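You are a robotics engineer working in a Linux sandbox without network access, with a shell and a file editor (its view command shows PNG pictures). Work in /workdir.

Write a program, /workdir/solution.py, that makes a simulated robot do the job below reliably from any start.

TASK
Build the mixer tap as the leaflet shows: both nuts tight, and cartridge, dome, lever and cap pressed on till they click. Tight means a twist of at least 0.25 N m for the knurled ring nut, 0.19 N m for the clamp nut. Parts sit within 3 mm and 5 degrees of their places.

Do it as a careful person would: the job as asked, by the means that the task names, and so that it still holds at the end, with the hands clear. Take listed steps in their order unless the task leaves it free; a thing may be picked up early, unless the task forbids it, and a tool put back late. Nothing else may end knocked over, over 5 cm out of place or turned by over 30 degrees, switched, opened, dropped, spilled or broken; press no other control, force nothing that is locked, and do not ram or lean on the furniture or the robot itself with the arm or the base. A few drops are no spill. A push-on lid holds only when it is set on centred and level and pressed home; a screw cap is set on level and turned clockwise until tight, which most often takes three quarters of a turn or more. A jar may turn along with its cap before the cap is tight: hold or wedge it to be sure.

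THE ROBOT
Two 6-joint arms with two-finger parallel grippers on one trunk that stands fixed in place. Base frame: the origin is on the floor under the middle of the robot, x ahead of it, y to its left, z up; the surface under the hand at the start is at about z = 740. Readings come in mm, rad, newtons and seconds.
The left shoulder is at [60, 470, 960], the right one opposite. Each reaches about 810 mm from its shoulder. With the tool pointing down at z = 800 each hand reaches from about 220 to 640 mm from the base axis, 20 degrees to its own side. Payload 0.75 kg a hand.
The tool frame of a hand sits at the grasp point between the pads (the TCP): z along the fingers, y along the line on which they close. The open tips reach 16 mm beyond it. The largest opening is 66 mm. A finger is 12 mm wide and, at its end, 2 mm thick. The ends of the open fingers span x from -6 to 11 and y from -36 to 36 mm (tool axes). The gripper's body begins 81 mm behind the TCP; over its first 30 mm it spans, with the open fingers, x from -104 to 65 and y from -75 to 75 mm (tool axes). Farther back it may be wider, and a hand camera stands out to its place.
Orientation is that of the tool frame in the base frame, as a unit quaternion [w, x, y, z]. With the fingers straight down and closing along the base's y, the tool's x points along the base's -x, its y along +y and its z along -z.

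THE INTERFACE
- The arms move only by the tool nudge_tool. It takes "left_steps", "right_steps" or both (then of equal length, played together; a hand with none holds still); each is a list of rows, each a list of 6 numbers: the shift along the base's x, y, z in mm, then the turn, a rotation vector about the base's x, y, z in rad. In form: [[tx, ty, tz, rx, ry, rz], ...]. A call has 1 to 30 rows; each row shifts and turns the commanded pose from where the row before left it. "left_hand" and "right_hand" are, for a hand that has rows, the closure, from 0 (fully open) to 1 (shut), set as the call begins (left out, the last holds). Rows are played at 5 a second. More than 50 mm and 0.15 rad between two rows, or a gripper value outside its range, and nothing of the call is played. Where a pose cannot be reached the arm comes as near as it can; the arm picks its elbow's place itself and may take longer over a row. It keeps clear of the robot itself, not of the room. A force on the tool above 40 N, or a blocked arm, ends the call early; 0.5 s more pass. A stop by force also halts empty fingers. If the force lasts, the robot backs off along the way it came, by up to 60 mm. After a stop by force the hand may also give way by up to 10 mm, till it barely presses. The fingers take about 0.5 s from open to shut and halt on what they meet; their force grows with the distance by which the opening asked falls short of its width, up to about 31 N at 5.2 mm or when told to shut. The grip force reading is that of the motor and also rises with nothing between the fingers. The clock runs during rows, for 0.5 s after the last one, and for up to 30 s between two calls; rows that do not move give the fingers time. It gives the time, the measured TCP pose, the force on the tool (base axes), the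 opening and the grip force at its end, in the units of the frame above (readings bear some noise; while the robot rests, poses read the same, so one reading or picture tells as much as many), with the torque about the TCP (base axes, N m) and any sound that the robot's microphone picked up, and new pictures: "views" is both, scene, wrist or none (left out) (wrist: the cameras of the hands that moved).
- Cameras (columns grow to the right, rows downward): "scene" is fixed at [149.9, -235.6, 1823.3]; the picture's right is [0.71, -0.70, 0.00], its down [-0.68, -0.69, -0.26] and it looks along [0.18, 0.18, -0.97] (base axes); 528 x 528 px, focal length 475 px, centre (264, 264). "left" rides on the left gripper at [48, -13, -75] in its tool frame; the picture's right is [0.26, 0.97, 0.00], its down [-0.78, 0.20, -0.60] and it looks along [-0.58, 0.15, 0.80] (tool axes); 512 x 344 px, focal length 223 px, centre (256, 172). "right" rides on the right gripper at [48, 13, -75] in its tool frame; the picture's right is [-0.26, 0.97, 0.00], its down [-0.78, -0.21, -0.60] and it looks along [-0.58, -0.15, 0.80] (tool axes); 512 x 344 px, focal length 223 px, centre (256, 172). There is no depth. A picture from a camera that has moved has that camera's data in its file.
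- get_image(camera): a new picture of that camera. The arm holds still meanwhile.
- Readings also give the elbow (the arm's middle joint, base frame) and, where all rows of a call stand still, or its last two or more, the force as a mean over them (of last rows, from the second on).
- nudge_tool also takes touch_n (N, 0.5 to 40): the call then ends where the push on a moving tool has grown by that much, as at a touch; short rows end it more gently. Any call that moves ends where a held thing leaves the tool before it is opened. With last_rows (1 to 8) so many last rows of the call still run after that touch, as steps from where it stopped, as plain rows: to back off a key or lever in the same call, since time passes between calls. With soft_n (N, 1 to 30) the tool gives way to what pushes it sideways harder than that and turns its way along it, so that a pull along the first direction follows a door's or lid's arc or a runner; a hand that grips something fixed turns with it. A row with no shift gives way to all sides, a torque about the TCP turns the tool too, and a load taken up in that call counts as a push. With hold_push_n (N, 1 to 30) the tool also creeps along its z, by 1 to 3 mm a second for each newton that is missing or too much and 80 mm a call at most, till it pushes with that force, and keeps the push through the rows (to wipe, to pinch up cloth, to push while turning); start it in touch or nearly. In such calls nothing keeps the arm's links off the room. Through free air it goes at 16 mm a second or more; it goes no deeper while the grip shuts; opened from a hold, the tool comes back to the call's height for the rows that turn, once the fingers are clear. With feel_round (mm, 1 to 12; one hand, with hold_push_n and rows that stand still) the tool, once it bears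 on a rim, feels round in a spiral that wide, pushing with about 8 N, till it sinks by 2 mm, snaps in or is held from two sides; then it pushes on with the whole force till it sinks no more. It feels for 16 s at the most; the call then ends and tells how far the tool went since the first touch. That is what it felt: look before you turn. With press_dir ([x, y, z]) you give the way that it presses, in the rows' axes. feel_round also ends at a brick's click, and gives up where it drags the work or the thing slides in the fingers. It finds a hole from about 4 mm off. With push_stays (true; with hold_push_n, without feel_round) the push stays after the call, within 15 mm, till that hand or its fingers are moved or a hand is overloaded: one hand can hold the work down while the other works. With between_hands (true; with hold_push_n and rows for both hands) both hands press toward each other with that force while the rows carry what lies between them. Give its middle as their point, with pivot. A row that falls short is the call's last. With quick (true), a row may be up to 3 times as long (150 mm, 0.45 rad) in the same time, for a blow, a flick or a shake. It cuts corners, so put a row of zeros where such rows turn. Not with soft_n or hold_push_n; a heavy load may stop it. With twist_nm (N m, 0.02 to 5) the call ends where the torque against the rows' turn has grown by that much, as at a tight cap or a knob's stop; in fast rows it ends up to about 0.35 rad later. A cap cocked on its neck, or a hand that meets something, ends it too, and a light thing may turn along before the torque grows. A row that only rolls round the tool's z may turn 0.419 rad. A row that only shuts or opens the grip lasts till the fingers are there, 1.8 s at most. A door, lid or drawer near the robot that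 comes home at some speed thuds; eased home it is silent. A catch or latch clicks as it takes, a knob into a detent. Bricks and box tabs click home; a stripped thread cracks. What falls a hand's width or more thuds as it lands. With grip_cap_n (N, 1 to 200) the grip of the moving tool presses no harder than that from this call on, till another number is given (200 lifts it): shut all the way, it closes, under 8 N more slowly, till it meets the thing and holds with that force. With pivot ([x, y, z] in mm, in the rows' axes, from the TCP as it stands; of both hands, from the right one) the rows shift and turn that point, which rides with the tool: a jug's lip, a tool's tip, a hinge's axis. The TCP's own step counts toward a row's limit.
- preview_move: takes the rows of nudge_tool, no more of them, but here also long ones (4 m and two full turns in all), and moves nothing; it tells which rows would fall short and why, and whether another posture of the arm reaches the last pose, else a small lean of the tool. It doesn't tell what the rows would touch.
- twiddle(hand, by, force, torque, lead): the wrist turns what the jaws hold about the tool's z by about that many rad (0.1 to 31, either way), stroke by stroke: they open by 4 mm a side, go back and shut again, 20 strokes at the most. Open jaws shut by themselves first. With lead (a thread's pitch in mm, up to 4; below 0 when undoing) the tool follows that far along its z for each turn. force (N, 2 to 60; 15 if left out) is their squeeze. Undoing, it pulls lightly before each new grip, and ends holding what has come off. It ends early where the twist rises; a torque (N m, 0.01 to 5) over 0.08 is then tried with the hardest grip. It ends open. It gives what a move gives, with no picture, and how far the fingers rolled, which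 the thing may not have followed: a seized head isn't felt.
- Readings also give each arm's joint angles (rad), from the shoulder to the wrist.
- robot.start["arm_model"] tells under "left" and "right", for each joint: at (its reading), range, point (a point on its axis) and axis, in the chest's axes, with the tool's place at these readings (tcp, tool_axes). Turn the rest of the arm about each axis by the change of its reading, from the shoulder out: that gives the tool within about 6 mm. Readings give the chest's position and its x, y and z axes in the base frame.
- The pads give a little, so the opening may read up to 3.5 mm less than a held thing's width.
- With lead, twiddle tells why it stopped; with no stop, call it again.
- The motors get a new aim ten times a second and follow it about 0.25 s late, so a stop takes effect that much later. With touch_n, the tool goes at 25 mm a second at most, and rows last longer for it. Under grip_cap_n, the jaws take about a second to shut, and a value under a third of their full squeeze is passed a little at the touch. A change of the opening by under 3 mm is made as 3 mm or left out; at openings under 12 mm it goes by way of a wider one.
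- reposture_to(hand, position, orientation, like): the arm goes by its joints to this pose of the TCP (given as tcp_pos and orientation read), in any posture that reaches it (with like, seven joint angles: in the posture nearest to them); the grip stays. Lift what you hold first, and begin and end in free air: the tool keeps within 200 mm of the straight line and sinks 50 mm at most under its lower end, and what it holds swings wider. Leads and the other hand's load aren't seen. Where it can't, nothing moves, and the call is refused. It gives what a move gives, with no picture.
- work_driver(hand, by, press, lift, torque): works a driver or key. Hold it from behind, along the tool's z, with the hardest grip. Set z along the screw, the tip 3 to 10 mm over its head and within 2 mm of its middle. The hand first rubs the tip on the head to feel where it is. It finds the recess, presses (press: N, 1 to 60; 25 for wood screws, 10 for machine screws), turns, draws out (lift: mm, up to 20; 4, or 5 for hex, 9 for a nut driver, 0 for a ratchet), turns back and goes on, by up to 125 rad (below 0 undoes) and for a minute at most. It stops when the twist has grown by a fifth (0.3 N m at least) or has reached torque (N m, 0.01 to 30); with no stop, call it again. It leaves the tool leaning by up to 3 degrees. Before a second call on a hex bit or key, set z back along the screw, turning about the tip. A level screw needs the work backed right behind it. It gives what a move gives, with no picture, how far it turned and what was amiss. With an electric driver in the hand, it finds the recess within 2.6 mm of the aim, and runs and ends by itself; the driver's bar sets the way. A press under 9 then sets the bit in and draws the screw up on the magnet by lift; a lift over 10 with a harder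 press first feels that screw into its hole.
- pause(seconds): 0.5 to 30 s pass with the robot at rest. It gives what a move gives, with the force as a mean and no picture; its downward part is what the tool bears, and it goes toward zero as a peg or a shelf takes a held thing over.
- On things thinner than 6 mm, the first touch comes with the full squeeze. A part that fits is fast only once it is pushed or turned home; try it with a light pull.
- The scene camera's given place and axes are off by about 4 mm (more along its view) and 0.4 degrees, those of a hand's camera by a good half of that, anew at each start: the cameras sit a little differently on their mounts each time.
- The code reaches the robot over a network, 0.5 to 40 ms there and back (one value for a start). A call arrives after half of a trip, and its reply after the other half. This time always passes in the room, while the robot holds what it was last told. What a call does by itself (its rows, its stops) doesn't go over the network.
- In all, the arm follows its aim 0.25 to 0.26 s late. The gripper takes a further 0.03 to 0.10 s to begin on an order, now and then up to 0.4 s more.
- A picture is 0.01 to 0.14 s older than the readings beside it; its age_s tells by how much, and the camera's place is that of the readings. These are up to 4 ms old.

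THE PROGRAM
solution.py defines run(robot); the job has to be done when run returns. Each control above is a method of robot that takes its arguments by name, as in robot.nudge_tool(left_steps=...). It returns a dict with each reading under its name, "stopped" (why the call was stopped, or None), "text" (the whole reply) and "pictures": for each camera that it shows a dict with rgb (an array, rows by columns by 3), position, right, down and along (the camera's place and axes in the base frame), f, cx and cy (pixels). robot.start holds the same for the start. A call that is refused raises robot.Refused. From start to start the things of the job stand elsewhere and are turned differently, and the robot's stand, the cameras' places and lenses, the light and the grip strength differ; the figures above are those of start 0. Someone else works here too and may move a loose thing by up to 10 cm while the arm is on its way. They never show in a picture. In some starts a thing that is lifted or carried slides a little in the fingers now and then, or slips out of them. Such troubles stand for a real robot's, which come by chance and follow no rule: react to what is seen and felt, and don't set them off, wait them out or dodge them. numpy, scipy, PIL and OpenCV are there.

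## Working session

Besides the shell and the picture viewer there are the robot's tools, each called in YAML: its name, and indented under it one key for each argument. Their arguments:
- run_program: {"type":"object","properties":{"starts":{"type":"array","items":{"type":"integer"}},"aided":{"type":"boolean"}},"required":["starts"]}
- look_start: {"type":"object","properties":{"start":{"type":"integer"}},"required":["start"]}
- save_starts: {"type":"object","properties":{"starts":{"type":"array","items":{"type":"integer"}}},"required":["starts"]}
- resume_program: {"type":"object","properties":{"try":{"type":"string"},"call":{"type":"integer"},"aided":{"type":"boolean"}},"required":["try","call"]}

Start 0 reads:
clock: 0.0
left_tcp_pos: [323.6, 140.1, 1043.3]
left_orientation: [-0.006, 0.002, 1.0, 0.005]
left_wrist_force: [0.2, -0.7, 0.4]
left_torque: [0.02, -0.04, 0.02]
left_gripper_width: 66.0
left_finger_force: 0.0
left_joint angles: [0.895, 0.227, 0.0, 1.33, 0.003, 1.602, 0.89]
left_elbow: [138.0, 372.0, 1238.9]
right_tcp_pos: [373.4, -185.5, 1023.2]
right_orientation: [-0.005, -0.002, 1.0, -0.005]
right_wrist_force: [0.1, 0.3, 0.2]
right_torque: [-0.01, 0.03, 0.0]
right_gripper_width: 66.0
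right_finger_force: 0.0
right_joint angles: [0.737, 0.23, 0.0, 1.391, 0.0, 1.534, 0.733]
right_elbow: [154.1, -385.0, 1237.9]
chest position: [0.0, 0.1, 959.9]
chest axes: [[1.0, 0.0, 0.0], [0.0, 1.0, 0.0], [0.0, 0.0, 1.0]]
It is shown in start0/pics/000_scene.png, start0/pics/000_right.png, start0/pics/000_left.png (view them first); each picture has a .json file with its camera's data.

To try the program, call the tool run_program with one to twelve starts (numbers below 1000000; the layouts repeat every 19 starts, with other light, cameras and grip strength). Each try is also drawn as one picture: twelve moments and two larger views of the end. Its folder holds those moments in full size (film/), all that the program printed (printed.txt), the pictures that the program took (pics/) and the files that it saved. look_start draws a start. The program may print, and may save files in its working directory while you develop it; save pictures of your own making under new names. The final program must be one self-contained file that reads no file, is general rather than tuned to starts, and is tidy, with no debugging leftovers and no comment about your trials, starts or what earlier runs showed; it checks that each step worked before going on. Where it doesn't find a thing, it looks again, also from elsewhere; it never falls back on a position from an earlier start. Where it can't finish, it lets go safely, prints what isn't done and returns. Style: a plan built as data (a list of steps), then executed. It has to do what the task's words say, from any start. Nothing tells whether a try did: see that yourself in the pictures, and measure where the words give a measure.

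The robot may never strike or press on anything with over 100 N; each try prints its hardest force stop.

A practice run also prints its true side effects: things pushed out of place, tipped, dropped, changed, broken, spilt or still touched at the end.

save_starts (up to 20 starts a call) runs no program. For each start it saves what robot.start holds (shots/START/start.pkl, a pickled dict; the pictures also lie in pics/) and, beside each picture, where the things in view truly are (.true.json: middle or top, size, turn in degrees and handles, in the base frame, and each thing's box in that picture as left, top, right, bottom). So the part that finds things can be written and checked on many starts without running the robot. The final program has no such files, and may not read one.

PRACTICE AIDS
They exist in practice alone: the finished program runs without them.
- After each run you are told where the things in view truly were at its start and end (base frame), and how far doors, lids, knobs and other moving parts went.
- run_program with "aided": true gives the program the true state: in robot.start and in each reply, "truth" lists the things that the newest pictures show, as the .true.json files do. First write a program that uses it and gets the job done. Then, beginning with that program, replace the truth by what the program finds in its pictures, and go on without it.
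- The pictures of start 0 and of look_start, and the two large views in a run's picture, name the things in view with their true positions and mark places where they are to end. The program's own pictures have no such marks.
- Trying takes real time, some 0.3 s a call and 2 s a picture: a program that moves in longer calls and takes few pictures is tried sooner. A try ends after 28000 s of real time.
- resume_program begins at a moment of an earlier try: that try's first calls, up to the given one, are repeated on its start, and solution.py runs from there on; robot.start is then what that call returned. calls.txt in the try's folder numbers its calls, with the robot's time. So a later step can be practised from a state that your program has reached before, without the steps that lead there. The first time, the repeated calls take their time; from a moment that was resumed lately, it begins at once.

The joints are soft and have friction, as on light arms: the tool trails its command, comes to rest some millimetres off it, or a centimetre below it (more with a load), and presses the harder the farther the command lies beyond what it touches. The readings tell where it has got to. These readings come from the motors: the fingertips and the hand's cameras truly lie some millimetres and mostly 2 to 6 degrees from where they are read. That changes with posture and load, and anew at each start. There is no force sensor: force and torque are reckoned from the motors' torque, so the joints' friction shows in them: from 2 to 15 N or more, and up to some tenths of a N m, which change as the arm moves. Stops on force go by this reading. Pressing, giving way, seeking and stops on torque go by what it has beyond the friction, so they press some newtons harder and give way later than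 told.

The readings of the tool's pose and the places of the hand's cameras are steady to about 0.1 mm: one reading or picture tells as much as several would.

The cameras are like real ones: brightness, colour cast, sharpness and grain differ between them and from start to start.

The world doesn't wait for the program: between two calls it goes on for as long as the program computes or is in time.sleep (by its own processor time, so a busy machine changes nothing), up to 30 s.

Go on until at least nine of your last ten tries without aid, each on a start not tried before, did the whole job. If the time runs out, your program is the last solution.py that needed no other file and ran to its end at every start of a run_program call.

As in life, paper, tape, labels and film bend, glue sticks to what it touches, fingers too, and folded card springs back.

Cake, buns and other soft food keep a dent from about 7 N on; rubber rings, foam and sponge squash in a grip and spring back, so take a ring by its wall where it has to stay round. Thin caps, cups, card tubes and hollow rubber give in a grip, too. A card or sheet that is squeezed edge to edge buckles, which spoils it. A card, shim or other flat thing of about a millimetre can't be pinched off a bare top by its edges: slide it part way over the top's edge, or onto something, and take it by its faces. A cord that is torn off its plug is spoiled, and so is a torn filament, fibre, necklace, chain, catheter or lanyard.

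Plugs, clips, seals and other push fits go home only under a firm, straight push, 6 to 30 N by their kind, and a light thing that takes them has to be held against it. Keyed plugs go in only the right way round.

```bash
cd /workdir; ls -laR . | head -50; cat start0/pics/*.json; nproc; free -g; python3 -V
```

```text
.:
total 16
drwxr-xr-x  4 agent agent 4096 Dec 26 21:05 .
drwxr-xr-x 22 root  root  4096 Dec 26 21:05 ..
drwxr-xr-x  2 agent agent 4096 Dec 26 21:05 pics
drwxr-xr-x  3 agent agent 4096 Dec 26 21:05 start0

./pics:
total 8
drwxr-xr-x 2 agent agent 4096 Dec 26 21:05 .
drwxr-xr-x 4 agent agent 4096 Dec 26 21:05 ..

./start0:
total 12
drwxr-xr-x 3 agent agent 4096 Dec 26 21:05 .
drwxr-xr-x 4 agent agent 4096 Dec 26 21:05 ..
drwxr-xr-x 2 agent agent 4096 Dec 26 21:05 pics

./start0/pics:
total 900
drwxr-xr-x 2 agent agent   4096 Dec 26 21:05 .
drwxr-xr-x 3 agent agent   4096 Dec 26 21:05 ..
-rw-r--r-- 1 agent agent    196 Jan  1  1970 000_left.json
-rw-r--r-- 1 agent agent 278224 Jan  1  1970 000_left.png
-rw-r--r-- 1 agent agent    199 Jan  1  1970 000_right.json
-rw-r--r-- 1 agent agent 233711 Jan  1  1970 000_right.png
-rw-r--r-- 1 agent agent    195 Jan  1  1970 000_scene.json
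-rw-r--r-- 1 agent agent 381689 Jan  1  1970 000_scene.png
{"position": [276.3, 126.5, 1119.3], "right": [-0.2523, 0.9676, 0.0133], "down": [0.7836, 0.1962, 0.5894], "along": [0.5677, 0.1591, -0.8077], "f": 222.9, "cx": 256.0, "cy": 172.0, "age_s": 0.036}{"position": [326.4, -172.4, 1098.7], "right": [0.2534, 0.9673, -0.0127], "down": [0.7826, -0.1973, 0.5904], "along": [0.5686, -0.1596, -0.8069], "f": 222.9, "cx": 256.0, "cy": 172.0, "age_s": 0.024}{"position": [149.9, -235.6, 1823.3], "right": [0.7119, -0.7023, 0.0], "down": [-0.6788, -0.6881, -0.2563], "along": [0.18, 0.1825, -0.9666], "f": 474.7, "cx": 264.0, "cy": 264.0, "age_s": 0.051}2
               total        used        free      shared  buff/cache   available
Mem:               3           0           3           0           0           3
Swap:              0           0           0
Python 3.13.15
```

View /workdir/start0/pics/000_scene.png

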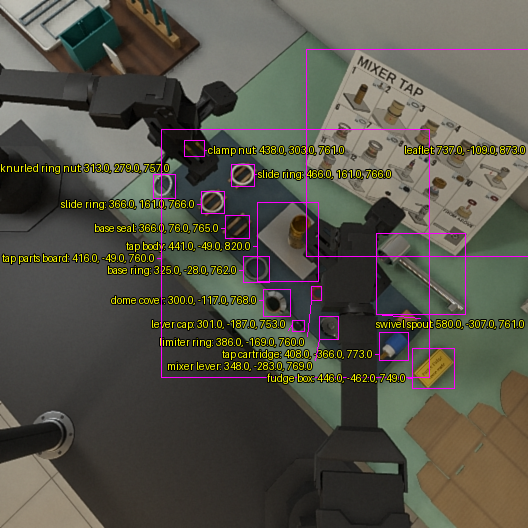

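View /workdir/start0/pics/000_right.png

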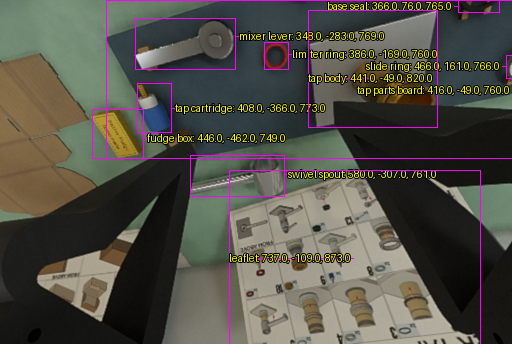

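View /workdir/start0/pics/000_left.png

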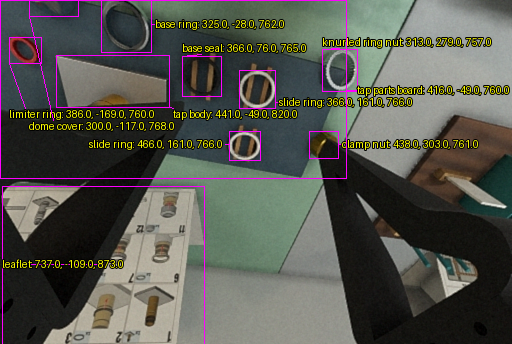

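save_starts:
  starts: [0,1,2,3,4,5,6,7,8,9,10,11,12,13,14,15,16,17,18]

```text
shots/0: start.pkl, pics/000_scene.true.json, pics/000_right.true.json, pics/000_left.true.json
shots/1: start.pkl, pics/000_scene.true.json, pics/000_right.true.json, pics/000_left.true.json
shots/2: start.pkl, pics/000_scene.true.json, pics/000_right.true.json, pics/000_left.true.json
shots/3: start.pkl, pics/000_scene.true.json, pics/000_right.true.json, pics/000_left.true.json
shots/4: start.pkl, pics/000_scene.true.json, pics/000_right.true.json, pics/000_left.true.json
shots/5: start.pkl, pics/000_scene.true.json, pics/000_right.true.json, pics/000_left.true.json
shots/6: start.pkl, pics/000_scene.true.json, pics/000_right.true.json, pics/000_left.true.json
shots/7: start.pkl, pics/000_scene.true.json, pics/000_right.true.json, pics/000_left.true.json
shots/8: start.pkl, pics/000_scene.true.json, pics/000_right.true.json, pics/000_left.true.json
shots/9: start.pkl, pics/000_scene.true.json, pics/000_right.true.json, pics/000_left.true.json
shots/10: start.pkl, pics/000_scene.true.json, pics/000_right.true.json, pics/000_left.true.json
shots/11: start.pkl, pics/000_scene.true.json, pics/000_right.true.json, pics/000_left.true.json
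shots/12: start.pkl, pics/000_scene.true.json, pics/000_right.true.json, pics/000_left.true.json
shots/13: start.pkl, pics/000_scene.true.json, pics/000_right.true.json, pics/000_left.true.json
shots/14: start.pkl, pics/000_scene.true.json, pics/000_right.true.json, pics/000_left.true.json
shots/15: start.pkl, pics/000_scene.true.json, pics/000_right.true.json, pics/000_left.true.json
shots/16: start.pkl, pics/000_scene.true.json, pics/000_right.true.json, pics/000_left.true.json
shots/17: start.pkl, pics/000_scene.true.json, pics/000_right.true.json, pics/000_left.true.json
shots/18: start.pkl, pics/000_scene.true.json, pics/000_right.true.json, pics/000_left.true.json
```

```bash
cd /workdir; cat shots/0/pics/000_scene.true.json; echo; python3 -c "
import pickle
d=pickle.load(open('shots/0/start.pkl','rb'))
for k,v in d.items():
    if k=='pictures': print({c:{a:(b if a!='rgb' else b.shape) for a,b in p.items()} for c,p in v.items()})
    else: print(k,v)
"; pip list 2>/dev/null
```

```text
{"time_s": 0.0, "things": [{"name": "base seal", "centre": [366.0, 76.0, 765.0], "size": [56.0, 56.0, 5.0], "yaw": -90.0, "tilt": 0, "foot_top_z": [763.0, 768.0], "box": [225, 215, 249, 238]}, {"name": "base ring", "centre": [325.0, -28.0, 762.0], "size": [59.0, 59.0, 12.0], "yaw": 146.0, "tilt": 0, "foot_top_z": [756.0, 768.0], "box": [243, 256, 269, 282]}, {"name": "slide ring", "centre": [366.0, 161.0, 766.0], "size": [55.0, 55.0, 7.0], "yaw": -90.0, "tilt": 0, "foot_top_z": [763.0, 770.0], "box": [201, 191, 224, 213]}, {"name": "swivel spout", "centre": [580.0, -307.0, 761.0], "size": [56.0, 228.0, 62.0], "yaw": 88.0, "tilt": 90, "foot_top_z": [724.0, 798.0], "box": [376, 233, 465, 314]}, {"name": "slide ring", "centre": [466.0, 161.0, 766.0], "size": [55.0, 55.0, 7.0], "yaw":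 -90.0, "tilt": 0, "foot_top_z": [763.0, 770.0], "box": [231, 164, 254, 186]}, {"name": "limiter ring", "centre": [386.0, -169.0, 760.0], "size": [32.0, 32.0, 8.0], "yaw": -84.0, "tilt": 0, "foot_top_z": [756.0, 764.0], "box": [311, 286, 321, 300]}, {"name": "knurled ring nut", "centre": [313.0, 279.0, 757.0], "size": [56.0, 56.0, 12.0], "yaw": 123.0, "tilt": 25, "foot_top_z": [736.0, 778.0], "box": [153, 174, 175, 198]}, {"name": "tap cartridge", "centre": [408.0, -366.0, 773.0], "size": [35.0, 35.0, 69.0], "yaw": 178.0, "tilt": 90, "foot_top_z": [756.0, 791.0], "box": [379, 332, 408, 360]}, {"name": "clamp nut", "centre": [438.0, 303.0, 761.0], "size": [49.0, 49.0, 21.0], "yaw": 111.0, "tilt": 29, "foot_top_z": [737.0, 786.0], "box": [184, 140, 204, 156]}, {"name": "dome cover", "centre": [300.0, -117.0, 768.0], "size": [56.0, 56.0, 32.0], "yaw": 166.0, "tilt": 32, "foot_top_z": [737.0, 799.0], "box": [263, 289, 290, 316]}, {"name": "mixer lever", "centre": [348.0, -283.0, 769.0], "size": [44.0, 132.0, 27.0], "yaw": 0.0, "tilt": 0, "foot_top_z": [756.0, 783.0], "box": [319, 316, 338, 339]}, {"name": "lever cap", "centre": [301.0, -187.0, 753.0], "size": [24.0, 24.0, 11.0], "yaw": -45.0, "tilt": 53, "foot_top_z": [736.0, 769.0], "box": [292, 320, 304, 331]}, {"name": "tap body", "centre": [441.0, -49.0, 820.0], "size": [150.0, 120.0, 128.0], "yaw": -90.0, "tilt": 0, "foot_top_z": [756.0, 884.0], "box": [257, 202, 318, 281]}, {"name": "tap parts board", "centre": [416.0, -49.0, 760.0], "size": [680.0, 210.0, 40.0], "yaw": -90.0, "tilt": 0, "foot_top_z": [740.0, 780.0], "box": [161, 129, 429, 377]}, {"name": "fudge box", "centre": [446.0, -462.0, 749.0], "size": [82.0, 42.0, 18.0], "yaw": -3.0, "tilt": 0, "foot_top_z": [740.0, 758.0], "box": [412, 348, 454, 388]}, {"name":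 "leaflet", "centre": [737.0, -109.0, 873.0], "size": [420.0, 193.0, 265.0], "yaw": -79.0, "tilt": 0, "foot_top_z": [740.0, 1005.0], "box": [306, 49, 528, 256]}]}
stopped None
text clock: 0.0
left_tcp_pos: [323.6, 140.1, 1043.3]
left_orientation: [-0.006, 0.002, 1.0, 0.005]
left_wrist_force: [0.2, -0.7, 0.4]
left_torque: [0.02, -0.04, 0.02]
left_gripper_width: 66.0
left_finger_force: 0.0
left_joint angles: [0.895, 0.227, 0.0, 1.33, 0.003, 1.602, 0.89]
left_elbow: [138.0, 372.0, 1238.9]
right_tcp_pos: [373.4, -185.5, 1023.2]
right_orientation: [-0.005, -0.002, 1.0, -0.005]
right_wrist_force: [0.1, 0.3, 0.2]
right_torque: [-0.01, 0.03, 0.0]
right_gripper_width: 66.0
right_finger_force: 0.0
right_joint angles: [0.737, 0.23, 0.0, 1.391, 0.0, 1.534, 0.733]
right_elbow: [154.1, -385.0, 1237.9]
chest position: [0.0, 0.1, 959.9]
chest axes: [[1.0, 0.0, 0.0], [0.0, 1.0, 0.0], [0.0, 0.0, 1.0]]
clock 0.0
left_tcp_pos [323.6, 140.1, 1043.3]
left_orientation [-0.006, 0.002, 1.0, 0.005]
left_wrist_force [0.2, -0.7, 0.4]
left_torque [0.02, -0.04, 0.02]
left_gripper_width 66.0
left_finger_force 0.0
left_joint angles [0.895, 0.227, 0.0, 1.33, 0.003, 1.602, 0.89]
left_elbow [138.0, 372.0, 1238.9]
right_tcp_pos [373.4, -185.5, 1023.2]
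right_orientation [-0.005, -0.002, 1.0, -0.005]
right_wrist_force [0.1, 0.3, 0.2]
right_torque [-0.01, 0.03, 0.0]
right_gripper_width 66.0
right_finger_force 0.0
right_joint angles [0.737, 0.23, 0.0, 1.391, 0.0, 1.534, 0.733]
right_elbow [154.1, -385.0, 1237.9]
chest position [0.0, 0.1, 959.9]
chest axes [[1.0, 0.0, 0.0], [0.0, 1.0, 0.0], [0.0, 0.0, 1.0]]
{'scene': {'position': array([ 149.9, -235.6, 1823.3]), 'right': array([ 0.7119, -0.7023,  0.    ]), 'down': array([-0.6788, -0.6881, -0.2563]), 'along': array([ 0.18  ,  0.1825, -0.9666]), 'f': 474.7, 'cx': 264.0, 'cy': 264.0, 'age_s': 0.051, 'rgb': (528, 528, 3)}, 'right': {'position': array([ 326.4, -172.4, 1098.7]), 'right': array([ 0.2534,  0.9673, -0.0127]), 'down': array([ 0.7826, -0.1973,  0.5904]), 'along': array([ 0.5686, -0.1596, -0.8069]), 'f': 222.9, 'cx': 256.0, 'cy': 172.0, 'age_s': 0.024, 'rgb': (344, 512, 3)}, 'left': {'position': array([ 276.3,  126.5, 1119.3]), 'right': array([-0.2523,  0.9676,  0.0133]), 'down': array([0.7836, 0.1962, 0.5894]), 'along': array([ 0.5677,  0.1591, -0.8077]), 'f': 222.9, 'cx': 256.0, 'cy': 172.0, 'age_s': 0.036, 'rgb': (344, 512, 3)}}
arm_model {'left': {'at': [0.89535, 0.22707, 0.0, 1.32994, 0.00314, 1.60151, 0.89099], 'range': [[-3.05433, 3.05433], [-1.81514, 1.22173], [0.0, 0.0], [0.03491, 3.10669], [-3.05433, 3.05433], [-1.8326, 2.19911], [-3.05433, 3.05433]], 'point': [[60.0, 470.0, -48.0], [60.0, 470.0, 0.0], [60.0, 470.0, 0.0], [138.5, 372.0, 278.9], [263.5, 215.9, 281.7], [326.0, 137.9, 283.1], [324.7, 139.1, 178.4]], 'axis': [[0.0, 0.0, -1.0], [0.7805, 0.6252, 0.0], [0.0, 0.0, 0.0], [0.7805, 0.6252, 0.0], [-0.6251, 0.7804, -0.0139], [0.7805, 0.6252, -0.0032], [0.0129, -0.011, 0.9999]], 'slides': [False, False, False, False, False, False, False], 'tcp': [323.5, 140.1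, 83.4], 'tool_axes': [[-0.9999, 0.0037, 0.0122], [0.0038, 0.9999, 0.011], [-0.0121, 0.011, -0.9999]]}, 'right': {'at': [0.73688, 0.23108, 0.0, 1.3912, 0.00017, 1.53449, 0.73304], 'range': [[-3.05433, 3.05433], [-1.81514, 1.22173], [0.0, 0.0], [0.03491, 3.10669], [-3.05433, 3.05433], [-1.8326, 2.19911], [-3.05433, 3.05433]], 'point': [[60.0, -470.0, -48.1], [60.0, -470.0, 0.0], [60.0, -470.0, 0.0], [153.8, -384.9, 278.4], [301.7, -250.7, 268.1], [375.7, -183.5, 263.0], [374.5, -184.6, 158.2]], 'axis': [[0.0, 0.0, 1.0], [-0.672, 0.7406, 0.0], [0.0, 0.0, 0.0], [-0.672, 0.7406, 0.0], [0.7396, 0.6711, -0.0514], [-0.672, 0.7406, 0.0002], [-0.0113, -0.01, -0.9999]], 'slides': [False, False, False, False, False, False, False], 'tcp': [373.5, -185.5, 63.3], 'tool_axes': [[-0.9999, -0.003, 0.0105], [-0.0031, 0.9999, -0.01], [-0.0105, -0.01, -0.9999]]}}
```

```bash
cd /workdir; cat > tr.py <<'E'
import json,sys,glob
for s in sys.argv[1:]:
    T={}
    for c in ['scene','left','right']:
        for t in json.load(open(f'shots/{s}/pics/000_{c}.true.json'))['things']:
            T[(t['name'],tuple(t['centre']))]=t
    print('start',s)
    for k,t in sorted(T.items()):
        print('  %-18s c=%s size=%s yaw=%s tilt=%s'%(t['name'],[int(x) for x in t['centre']],[int(x) for x in t['size']],t['yaw'],t['tilt']), {a:b for a,b in t.items() if a not in('name','centre','size','yaw','tilt','foot_top_z','box')} or '')
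E
python3 tr.py 1 2 3; python3 -c "
from PIL import Image
im=Image.new('RGB',(528*3,528*2))
for i in range(6):
    im.paste(Image.open(f'shots/{i}/pics/000_scene.png'),(528*(i%3),528*(i//3)))
im.save('/tmp/a.png')
"; python3 -m pip list 2>/dev/null; python3 -c "import cv2,scipy,numpy;print(cv2.__version__,scipy.__version__,numpy.__version__)"; which gcc g++ cc
```

```text
start 1
  base ring          c=[541, 33, 762] size=[59, 59, 12] yaw=-101.0 tilt=0 
  base seal          c=[416, 26, 765] size=[56, 56, 5] yaw=-90.0 tilt=0 
4.12.0 1.16.1 2.3.5Traceback (most recent call last):
  File "/workdir/tr.py", line 9, in <module>
    print('  %-18s c=%s size=%s yaw=%s tilt=%s'%(t['name'],[int(x) for x in t['centre']],[int(x) for x in t['size']],t['yaw'],t['tilt']), {a:b for a,b in t.items() if a not in('name','centre','size','yaw','tilt','foot_top_z','box')} or '')
                                                                                                          ~^^^^^^^^
KeyError: 'size'
which: no gcc in (/usr/local/sbin:/usr/local/bin:/usr/sbin:/usr/bin:/sbin:/bin)
which: no g++ in (/usr/local/sbin:/usr/local/bin:/usr/sbin:/usr/bin:/sbin:/bin)
which: no cc in (/usr/local/sbin:/usr/local/bin:/usr/sbin:/usr/bin:/sbin:/bin)
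```

View /tmp/a.png

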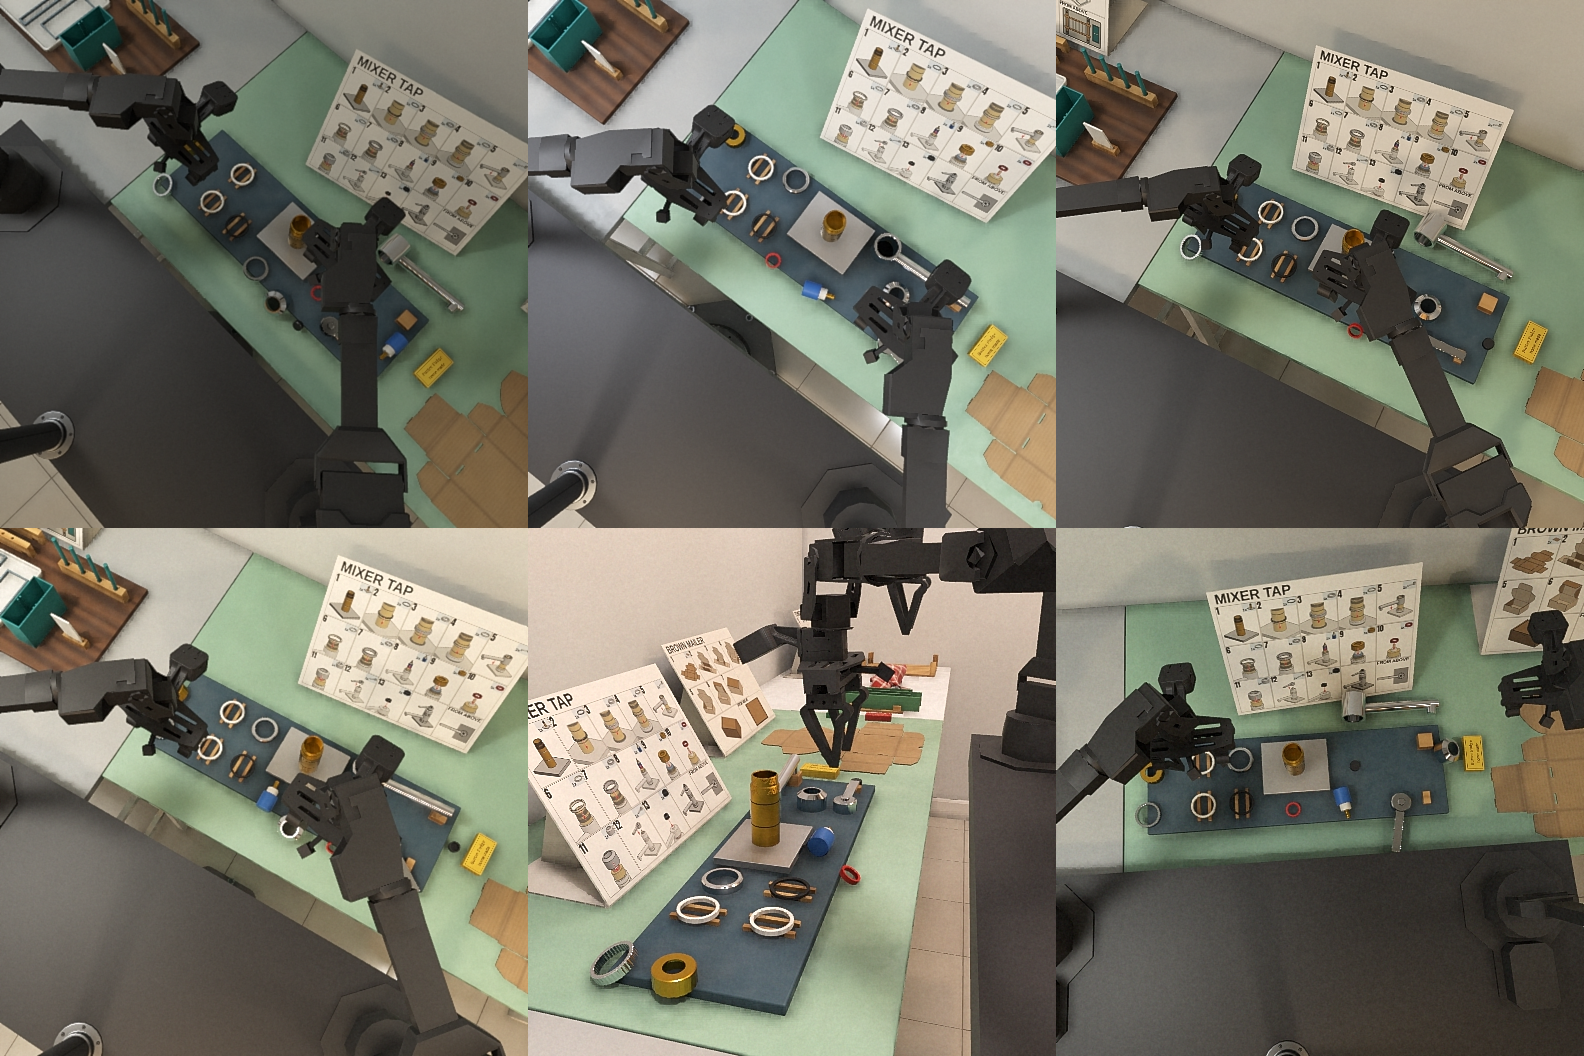

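```bash
cd /workdir; cat > tr.py <<'E'
import json,sys,glob,numpy as np,pickle
def load(s):
    T={}
    for c in ['scene','left','right']:
        for t in json.load(open(f'shots/{s}/pics/000_{c}.true.json'))['things']:
            T[(t['name'],tuple(t.get('centre',t.get('top',[0]))))]=t
    return list(T.values())
if __name__=='__main__':
    A={}
    for s in range(19):
        T=load(s)
        b=[t for t in T if t['name']=='tap body'][0]
        for t in T:
            A.setdefault(t['name'],[]).append((s,t,b))
    for n,L in A.items():
        print(n,len(L),L[0][1].get('size'), set(k for _,t,_ in L for k in t)-{'name','centre','size','yaw','tilt','foot_top_z','box'})
        if n in('tap body',):
            print('  ',' '.join('%d:(%d,%d,%d y%d)'%(s,*t['centre'],t['yaw']) for s,t,b in L))
        elif n in ('base ring','base seal','slide ring','swivel spout','limiter ring','knurled ring nut','tap cartridge','clamp nut','dome cover','mixer lever','lever cap','leaflet','tap parts board','fudge box'):
            print('  ',' '.join('%d:(%d,%d,%d y%d t%d)'%(s,t['centre'][0]-b['centre'][0],t['centre'][1]-b['centre'][1],t['centre'][2],t['yaw'],t['tilt']) for s,t,b in L))
E
python3 tr.py
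```

```text
base seal 19 [56.0, 56.0, 5.0] set()
   0:(-75,125,765 y-90 t0) 1:(-75,125,765 y-90 t0) 2:(-75,125,765 y-90 t0) 3:(-75,125,765 y-90 t0) 4:(-75,125,765 y-90 t0) 5:(-75,125,765 y-90 t0) 6:(-75,125,765 y-90 t0) 7:(-75,125,765 y-90 t0) 8:(-75,125,765 y-90 t0) 9:(-75,125,765 y-90 t0) 10:(-75,125,765 y-90 t0) 11:(-75,125,765 y-90 t0) 12:(-75,125,765 y-90 t0) 13:(-75,125,765 y-90 t0) 14:(-75,125,765 y-90 t0) 15:(-75,125,765 y-90 t0) 16:(-75,125,765 y-90 t0) 17:(-75,125,765 y-90 t0) 18:(-75,125,765 y-90 t0)
base ring 19 [59.0, 59.0, 12.0] set()
   0:(-116,21,762 y146 t0) 1:(50,132,762 y-101 t0) 2:(25,125,762 y-90 t0) 3:(25,125,762 y-90 t0) 4:(25,125,762 y-90 t0) 5:(25,125,762 y-90 t0) 6:(-120,43,762 y152 t0) 7:(25,125,762 y-90 t0) 8:(25,125,762 y-90 t0) 9:(38,136,762 y172 t0) 10:(86,137,760 y89 t29) 11:(25,125,762 y-90 t0) 12:(25,125,762 y-90 t0) 13:(25,125,762 y-90 t0) 14:(74,135,762 y-175 t0) 15:(51,350,758 y-10 t26) 16:(25,125,762 y-90 t0) 17:(25,125,762 y-90 t0) 18:(25,125,762 y-90 t0)
slide ring 38 [55.0, 55.0, 7.0] set()
   0:(-75,210,766 y-90 t0) 0:(25,210,766 y-90 t0) 1:(-75,210,766 y-90 t0) 1:(25,210,766 y-90 t0) 2:(-75,210,766 y-90 t0) 2:(25,210,766 y-90 t0) 3:(-75,210,766 y-90 t0) 3:(25,210,766 y-90 t0) 4:(-75,210,766 y-90 t0) 4:(25,210,766 y-90 t0) 5:(-75,210,766 y-90 t0) 5:(25,210,766 y-90 t0) 6:(-75,210,766 y-90 t0) 6:(25,210,766 y-90 t0) 7:(-75,210,766 y-90 t0) 7:(25,210,766 y-90 t0) 8:(-75,210,766 y-90 t0) 8:(25,210,766 y-90 t0) 9:(-75,210,766 y-90 t0) 9:(25,210,766 y-90 t0) 10:(-75,210,766 y-90 t0) 10:(25,210,766 y-90 t0) 11:(-75,210,766 y-90 t0) 11:(25,210,766 y-90 t0) 12:(-75,210,766 y-90 t0) 12:(25,210,766 y-90 t0) 13:(-75,210,766 y-90 t0) 13:(25,210,766 y-90 t0) 14:(-75,210,766 y-90 t0) 14:(25,210,766 y-90 t0) 15:(-75,210,766 y-90 t0) 15:(25,210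,766 y-90 t0) 16:(-75,210,766 y-90 t0) 16:(25,210,766 y-90 t0) 17:(-75,210,766 y-90 t0) 17:(25,210,766 y-90 t0) 18:(-75,210,766 y-90 t0) 18:(25,210,766 y-90 t0)
swivel spout 19 [56.0, 228.0, 62.0] set()
   0:(139,-258,761 y88 t90) 1:(37,-201,787 y0 t0) 2:(129,-210,761 y80 t90) 3:(37,-201,787 y0 t0) 4:(37,-201,787 y0 t0) 5:(125,-230,761 y84 t90) 6:(62,-216,787 y-5 t0) 7:(37,-201,787 y0 t0) 8:(37,-201,787 y0 t0) 9:(37,-201,787 y0 t0) 10:(37,-201,787 y0 t0) 11:(71,-270,772 y5 t14) 12:(37,-201,787 y0 t0) 13:(37,-201,787 y0 t0) 14:(37,-201,787 y0 t0) 15:(37,-201,787 y0 t0) 16:(37,-201,787 y0 t0) 17:(37,-201,787 y0 t0) 18:(37,-201,787 y0 t0)
limiter ring 19 [32.0, 32.0, 8.0] set()
   0:(-55,-120,760 y-84 t0) 1:(-124,64,760 y70 t0) 2:(-136,-75,755 y-112 t52) 3:(-136,-136,755 y-83 t53) 4:(-145,42,752 y-60 t32) 5:(-98,11,760 y125 t0) 6:(-33,-255,760 y-28 t0) 7:(-119,-30,760 y43 t0) 8:(-145,-43,752 y100 t31) 9:(-93,-115,760 y-90 t0) 10:(-109,29,760 y-131 t0) 11:(-107,-15,760 y-65 t0) 12:(-119,-58,760 y12 t0) 13:(-30,-334,760 y136 t0) 14:(-109,46,760 y156 t0) 15:(-129,-41,760 y-78 t0) 16:(-119,-22,760 y135 t0) 17:(-97,18,760 y86 t0) 18:(-135,-45,755 y10 t54)
knurled ring nut 19 [56.0, 56.0, 12.0] set()
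   0:(-128,328,757 y123 t25) 1:(-113,297,762 y-55 t0) 2:(-124,328,758 y103 t27) 3:(-85,332,762 y97 t0) 4:(79,325,757 y75 t26) 5:(-87,335,762 y98 t0) 6:(-79,319,762 y71 t0) 7:(-127,339,756 y-168 t23) 8:(-115,319,762 y76 t0) 9:(-31,336,762 y41 t0) 10:(-59,346,760 y-146 t32) 11:(-75,345,760 y142 t33) 12:(-60,322,762 y35 t0) 13:(-99,320,762 y60 t0) 14:(-128,346,755 y49 t21) 15:(-125,288,762 y-92 t0) 16:(-134,298,760 y-132 t34) 17:(-141,332,755 y131 t21) 18:(-102,329,762 y-18 t0)
tap cartridge 19 [35.0, 35.0, 69.0] set()
   0:(-33,-317,773 y178 t90) 1:(-121,-57,774 y23 t89) 2:(-30,-115,790 y-90 t0) 3:(-106,37,773 y-18 t90) 4:(-89,-29,774 y-3 t90) 5:(-94,-104,773 y-148 t90) 6:(-102,-44,774 y69 t89) 7:(-30,-115,790 y-90 t0) 8:(-104,32,774 y124 t89) 9:(-30,-115,790 y-90 t0) 10:(-111,-62,774 y-54 t89) 11:(-30,-115,790 y-90 t0) 12:(-117,7,773 y84 t90) 13:(-128,57,773 y-87 t90) 14:(-215,-78,758 y16 t90) 15:(-32,-135,773 y44 t90) 16:(-36,-319,773 y167 t90) 17:(-104,-152,773 y73 t90) 18:(-30,-115,790 y-90 t0)
clamp nut 19 [49.0, 49.0, 21.0] set()
   0:(-3,352,761 y111 t29) 1:(48,303,766 y-37 t0) 2:(13,317,766 y-47 t0) 3:(7,349,762 y-75 t35) 4:(-3,337,766 y87 t0) 5:(9,324,766 y-167 t0) 6:(70,290,766 y-81 t0) 7:(-45,307,766 y25 t0) 8:(40,351,762 y48 t32) 9:(74,346,760 y75 t25) 10:(64,286,766 y47 t0) 11:(51,286,766 y-45 t0) 12:(58,283,766 y157 t0) 13:(6,318,766 y29 t0) 14:(36,352,761 y-150 t31) 15:(-50,307,766 y179 t0) 16:(1,286,766 y85 t0) 17:(31,328,766 y77 t0) 18:(31,337,766 y-73 t0)
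dome cover 19 [56.0, 56.0, 32.0] set()
   0:(-141,-68,768 y166 t32) 1:(-30,-190,772 y-90 t0) 2:(-30,-190,772 y-90 t0) 3:(-145,-35,767 y-46 t26) 4:(-30,-190,772 y-90 t0) 5:(11,-351,768 y82 t31) 6:(-30,-190,772 y-90 t0) 7:(-30,-190,772 y-90 t0) 8:(-30,-190,772 y-90 t0) 9:(-144,-44,767 y-118 t27) 10:(-30,-190,772 y-90 t0) 11:(-30,-190,772 y-90 t0) 12:(-30,-190,772 y-90 t0) 13:(-30,-190,772 y-90 t0) 14:(-30,-190,772 y-90 t0) 15:(-121,-117,772 y59 t0) 16:(-30,-190,772 y-90 t0) 17:(-30,-190,772 y-90 t0) 18:(-30,-190,772 y-90 t0)
mixer lever 19 [44.0, 132.0, 27.0] set()
   0:(-93,-234,769 y0 t0) 1:(-133,-279,769 y-14 t0) 2:(-93,-234,769 y0 t0) 3:(-101,-271,769 y-36 t0) 4:(-93,-234,769 y0 t0) 5:(-144,-221,769 y-102 t0) 6:(-166,-161,755 y-157 t25) 7:(-93,-234,769 y0 t0) 8:(-93,-234,769 y0 t0) 9:(-93,-234,769 y0 t0) 10:(-93,-234,769 y0 t0) 11:(-154,-126,760 y-143 t24) 12:(-93,-234,769 y0 t0) 13:(-141,-302,769 y-134 t0) 14:(-135,-257,763 y18 t36) 15:(-145,-270,769 y-59 t0) 16:(-93,-234,769 y0 t0) 17:(-120,-255,769 y12 t0) 18:(-137,-211,769 y-158 t0)
lever cap 19 [24.0, 24.0, 11.0] set()
   0:(-140,-138,753 y-45 t53) 1:(-61,-260,761 y47 t0) 2:(-41,-334,761 y7 t0) 3:(-5,-362,745 y177 t180) 4:(-91,-330,761 y91 t0) 5:(-7,-136,761 y-170 t0) 6:(-77,-349,753 y-151 t54) 7:(25,-358,745 y-12 t180) 8:(-30,-321,761 y-13 t0) 9:(-64,-337,761 y123 t0) 10:(-33,-308,761 y-111 t0) 11:(-120,-305,761 y-134 t0) 12:(-30,-270,761 y-90 t0) 13:(-117,-28,761 y76 t0) 14:(36,-380,745 y177 t180) 15:(-50,-251,761 y-95 t0) 16:(-104,-137,761 y-86 t0) 17:(-20,-284,761 y72 t0) 18:(-96,-333,761 y-87 t0)
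tap body 19 [150.0, 120.0, 128.0] set()
   0:(441,-49,820 y-90) 1:(491,-99,820 y-90) 2:(491,-99,820 y-90) 3:(491,-99,820 y-90) 4:(491,-99,820 y-90) 5:(391,-49,820 y-90) 6:(491,-49,820 y-90) 7:(491,-99,820 y-90) 8:(491,-99,820 y-90) 9:(441,1,820 y-90) 10:(491,-99,820 y-90) 11:(491,-49,820 y-90) 12:(441,-99,820 y-90) 13:(491,-49,820 y-90) 14:(491,-99,820 y-90) 15:(491,1,820 y-90) 16:(491,-49,820 y-90) 17:(491,-149,820 y-90) 18:(491,-49,820 y-90)
tap parts board 18 [680.0, 210.0, 40.0] set()
   0:(-25,0,760 y-90 t0) 1:(-25,0,760 y-90 t0) 2:(-25,0,760 y-90 t0) 3:(-25,0,760 y-90 t0) 4:(-25,0,760 y-90 t0) 6:(-25,0,760 y-90 t0) 7:(-25,0,760 y-90 t0) 8:(-25,0,760 y-90 t0) 9:(-25,0,760 y-90 t0) 10:(-25,0,760 y-90 t0) 11:(-25,0,760 y-90 t0) 12:(-25,0,760 y-90 t0) 13:(-25,0,760 y-90 t0) 14:(-25,0,760 y-90 t0) 15:(-25,0,760 y-90 t0) 16:(-25,0,760 y-90 t0) 17:(-25,0,760 y-90 t0) 18:(-25,0,760 y-90 t0)
fudge box 7 [82.0, 42.0, 18.0] set()
   0:(5,-413,749 y-3 t0) 1:(5,-413,749 y-3 t0) 5:(5,-413,749 y-3 t0) 7:(5,-413,749 y-3 t0) 9:(5,-413,749 y-3 t0) 12:(5,-413,749 y-3 t0) 15:(5,-413,749 y-3 t0)
leaflet 5 [420.0, 193.0, 265.0] set()
   0:(296,-60,873 y-79 t0) 7:(206,-101,873 y-92 t0) 9:(285,-20,873 y-103 t0) 12:(229,-23,873 y-84 t0) 15:(258,-26,873 y-83 t0)
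brown mailer left inner wall 2 None {'handles', 'shut_open', 'pivot', 'axis', 'now', 'moves'}
brown mailer left wall top 1 None {'shut_open', 'pivot', 'axis', 'now', 'moves'}
```

```bash
cd /workdir; cat > solution.py <<'E'
import numpy as np, os, sys, time, pickle
from scipy.spatial.transform import Rotation as Rot
def R_of(q): return Rot.from_quat([q[1],q[2],q[3],q[0]]).as_matrix()
def run(robot):
    print(os.getcwd(), os.listdir('.'), sys.version, os.cpu_count())
    print([k for k in dir(robot) if not k.startswith('_')])
    st=robot.start
    cmd={h:[np.array(st[h+'_tcp_pos']),R_of(st[h+'_orientation'])] for h in('left','right')}
    def go(h,p,R,views='none'):
        p0,R0=cmd[h]; p=np.array(p,float)
        rv=Rot.from_matrix(R@R0.T).as_rotvec()
        n=int(max(1,np.ceil(np.linalg.norm(p-p0)/40),np.ceil(np.linalg.norm(rv)/0.12)))
        r=robot.nudge_tool(**{h+'_steps':[list((p-p0)/n)+list(rv/n)]*n+[[0]*6]*2},views=views)
        cmd[h]=[p,R]
        print('go',h,p.round(),'->',r[h+'_tcp_pos'],np.degrees(Rot.from_matrix(R_of(r[h+'_orientation'])@R.T).as_rotvec()).round(1),r['stopped'],r[h+'_wrist_force'])
        return r
    D=np.diag([-1.,1,-1])
    c=np.array([670.,-122,873]); yaw=np.radians(6)
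    Rz=Rot.from_rotvec([0,0,yaw]).as_matrix()
    up=Rz@np.array([0.45,0,0.89]); n=Rz@np.array([-0.89,0,0.45]); lf=Rz@np.array([0,1,0])
    c=c+Rz@np.array([-28,0,0])
    R=Rz@Rot.from_rotvec([0,-np.radians(50),0]).as_matrix()@D
    r=go('left',[330,300,1080],D,'both')
    print(r['text'])
    for v in (95,10,-70):
        for u in (140,50,-40,-130):
            cam=c+up*v+lf*u+n*135
            p=cam-R@np.array([48,13,-75])
            r=go('right',p,R,'wrist')
E
```

```text
(no output)
```

run_program:
  starts: [12]
  aided: true

```text
start 12: the program ran to its end; ended at 24 s after 13 calls; force stops 0; side effects: mt body is still touched; picture: runs/002_start12/film.png
truly, at the start (base frame, mm): base seal middle [366.0, 26.0, 765.0], turned -90.0 degrees; base ring middle [466.0, 26.0, 762.0], turned -90.0 degrees; slide ring middle [366.0, 111.0, 766.0], turned -90.0 degrees; swivel spout middle [478.0, -300.0, 787.0], turned 0.0 degrees; slide ring middle [466.0, 111.0, 766.0], turned -90.0 degrees; limiter ring middle [322.0, -157.0, 760.0], turned 12.0 degrees; knurled ring nut middle [381.0, 223.0, 762.0], turned 35.0 degrees; tap cartridge middle [324.0, -92.0, 773.0], turned 84.0 degrees; clamp nut middle [499.0, 184.0, 766.0], turned 157.0 degrees; dome cover middle [411.0, -289.0, 772.0], turned -90.0 degrees; mixer lever middle [348.0, -333.0, 769.0], turned 0.0 degrees; lever cap middle [411.0, -369.0, 761.0], turned -90.0 degrees; tap body middle [441.0, -99.0, 820.0], turned -90.0 degrees; tap parts board middle [416.0, -99.0, 760.0], turned -90.0 degrees; leaflet middle [670.0, -122.0, 873.0], turned -84.0 degrees; fudge box middle [446.0, -512.0, 749.0], turned -3.0 degrees
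truly, at the end (base frame, mm): base seal middle [366.0, 25.0, 765.0], turned -90.0 degrees; base ring middle [466.0, 25.0, 762.0], turned -90.0 degrees; slide ring middle [366.0, 110.0, 766.0], turned -90.0 degrees; swivel spout middle [469.0, -409.0, 793.0], turned -13.0 degrees; slide ring middle [466.0, 110.0, 766.0], turned -90.0 degrees; limiter ring middle [322.0, -158.0, 760.0], turned 12.0 degrees; knurled ring nut middle [381.0, 222.0, 762.0], turned 35.0 degrees; tap cartridge middle [265.0, -78.0, 774.0], turned 167.0 degrees; clamp nut middle [499.0, 183.0, 766.0], turned 157.0 degrees; dome cover middle [412.0, -324.0, 772.0], turned -98.0 degrees; mixer lever middle [348.0, -334.0, 769.0], turned 0.0 degrees; lever cap middle [411.0, -370.0, 761.0], turned -90.0 degrees; tap body middle [458.0, -247.0, 841.0], turned -92.0 degrees; leaflet middle [670.0, -122.0, 873.0], turned -84.0 degrees; tap parts board middle [416.0, -100.0, 760.0], turned -90.0 degrees; cup divider middle [443.0, 534.0, 806.0], turned -90.0 degrees
/workdir/runs/002_start12 ['.link', 'solution.py', 'printed.txt', 'pics'] 3.13.15 (main, Aug  5 2026, 12:25:43) [GCC 15.3.0] 2
['Refused', 'start']
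go left [ 330.  300. 1080.] -> [332.2, 297.9, 1081.1] [-0.7 -0.1 -0.1] None [7.3, -5.0, 1.7]
clock: 2.4
left_tcp_pos: [332.2, 297.9, 1081.1]
left_orientation: [0.001, 0.001, 1.0, -0.006]
left_wrist_force: [7.3, -5.0, 1.7]
left_mean force: [6.71, -4.2, 2.44]
left_torque: [-0.11, -0.25, 0.01]
left_gripper_width: 66.0
left_finger_force: 0.1
left_joint angles: [0.559, -0.127, 0.0, 1.646, 0.009, 1.616, 0.557]
left_elbow: [78.0, 459.0, 1265.1]
right_tcp_pos: [352.7, -223.0, 1055.8]
right_orientation: [-0.006, -0.002, 1.0, -0.004]
right_wrist_force: [0.1, 0.6, 0.9]
right_mean force: [0.1, 0.52, 1.02]
right_torque: [-0.11, 0.02, 0.0]
right_gripper_width: 66.0
right_finger_force: 0.1
right_joint angles: [0.7, 0.089, 0.0, 1.475, 0.002, 1.593, 0.696]
right_elbow: [125.9, -415.1, 1253.1]
left joints allow a turn about the tool's z of: [3.491, -2.443]
chest position: [0.0, -0.1, 960.1]
chest axes: [[1.0, 0.0, 0.0], [0.0, 1.0, 0.0], [0.0, 0.0, 1.0]]
go right [ 640.    3. 1007.] -> [578.7, -48.3, 1007.8] [-1.  11.5 -1.3] None [-3.9, -4.0, 0.9]
go right [ 649.  -87. 1007.] -> [588.0, -137.2, 1000.7] [-1.3 12.  -1.2] None [-4.7, -4.6, -3.4]
go right [ 659. -176. 1007.] -> [599.0, -225.8, 1001.4] [-1.1 12.1 -1.4] None [12.5, 7.1, 1.5]
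go right [ 668. -266. 1007.] -> [607.5, -316.0, 1002.9] [-0.7 12.2 -1.2] None [13.0, 4.1, 0.9]
go right [602.  -1. 931.] -> [534.6, -50.8, 936.2] [-0.9 11.1 -0.7] None [-9.2, -10.7, -1.9]
go right [611. -91. 931.] -> [547.3, -138.9, 925.5] [-1.3 11.9 -1.6] None [10.6, 9.6, -1.2]
go right [ 621. -180.  931.] -> [556.5, -230.0, 929.3] [-1.1 11.8 -1.2] None [10.0, 6.2, -2.9]
go right [ 630. -270.  931.] -> [565.1, -318.1, 929.7] [-0.7 12.  -1.2] None [9.9, 4.7, -2.2]
go right [566.  -5. 860.] -> [501.6, -54.7, 867.1] [-1.  10.8 -0.6] None [-6.9, -9.7, 0.9]
go right [575. -95. 860.] -> [497.3, -124.8, 855.1] [-0.4 11.9  0.1] None [12.3, 19.0, -8.4]
go right [ 585. -184.  860.] -> [507.5, -195.6, 878.1] [ 3.2 10.1  0.8] None [4.1, 16.8, 6.4]
go right [ 594. -274.  860.] -> [523.1, -283.7, 878.9] [3.2 9.8 0.8] None [3.8, 15.9, 5.6]
```

```bash
cd /workdir/runs/002_start12; ls . pics film; cat calls.txt | cut -c1-200 | head -5; python3 -c "
from PIL import Image
import glob
f=sorted(glob.glob('pics/*right.png'))[-12:]
im=Image.new('RGB',(512*3,344*3))
for i,x in enumerate([f[k] for k in (0,1,2,4,5,6,8,9,10)]):
    im.paste(Image.open(x).rotate(180),(512*(i%3),344*(i//3)))
im.save('/tmp/a.png')
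"
```

```text
.:
calls.txt
film
film.png
pics
printed.txt
solution.py

film:
00_0s.png
01_0s.png
02_2s.png
03_2s.png
04_8s.png
05_8s.png
06_13s.png
07_13s.png
08_19s.png
09_19s.png
10_24s.png
11_24s.png

pics:
000_left.json
000_left.png
000_right.json
000_right.png
000_scene.json
000_scene.png
001_left.json
001_left.png
001_scene.json
001_scene.png
002_right.json
002_right.png
003_right.json
003_right.png
004_right.json
004_right.png
006_right.json
006_right.png
007_right.json
007_right.png
008_right.json
008_right.png
010_right.json
010_right.png
011_right.json
011_right.png
012_right.json
012_right.png
014_right.json
014_right.png
015_right.json
015_right.png
016_right.json
016_right.png
1 2.4 s nudge_tool
2 4.6 s nudge_tool
3 6.3 s nudge_tool
4 7.8 s nudge_tool
5 9.3 s nudge_tool
```

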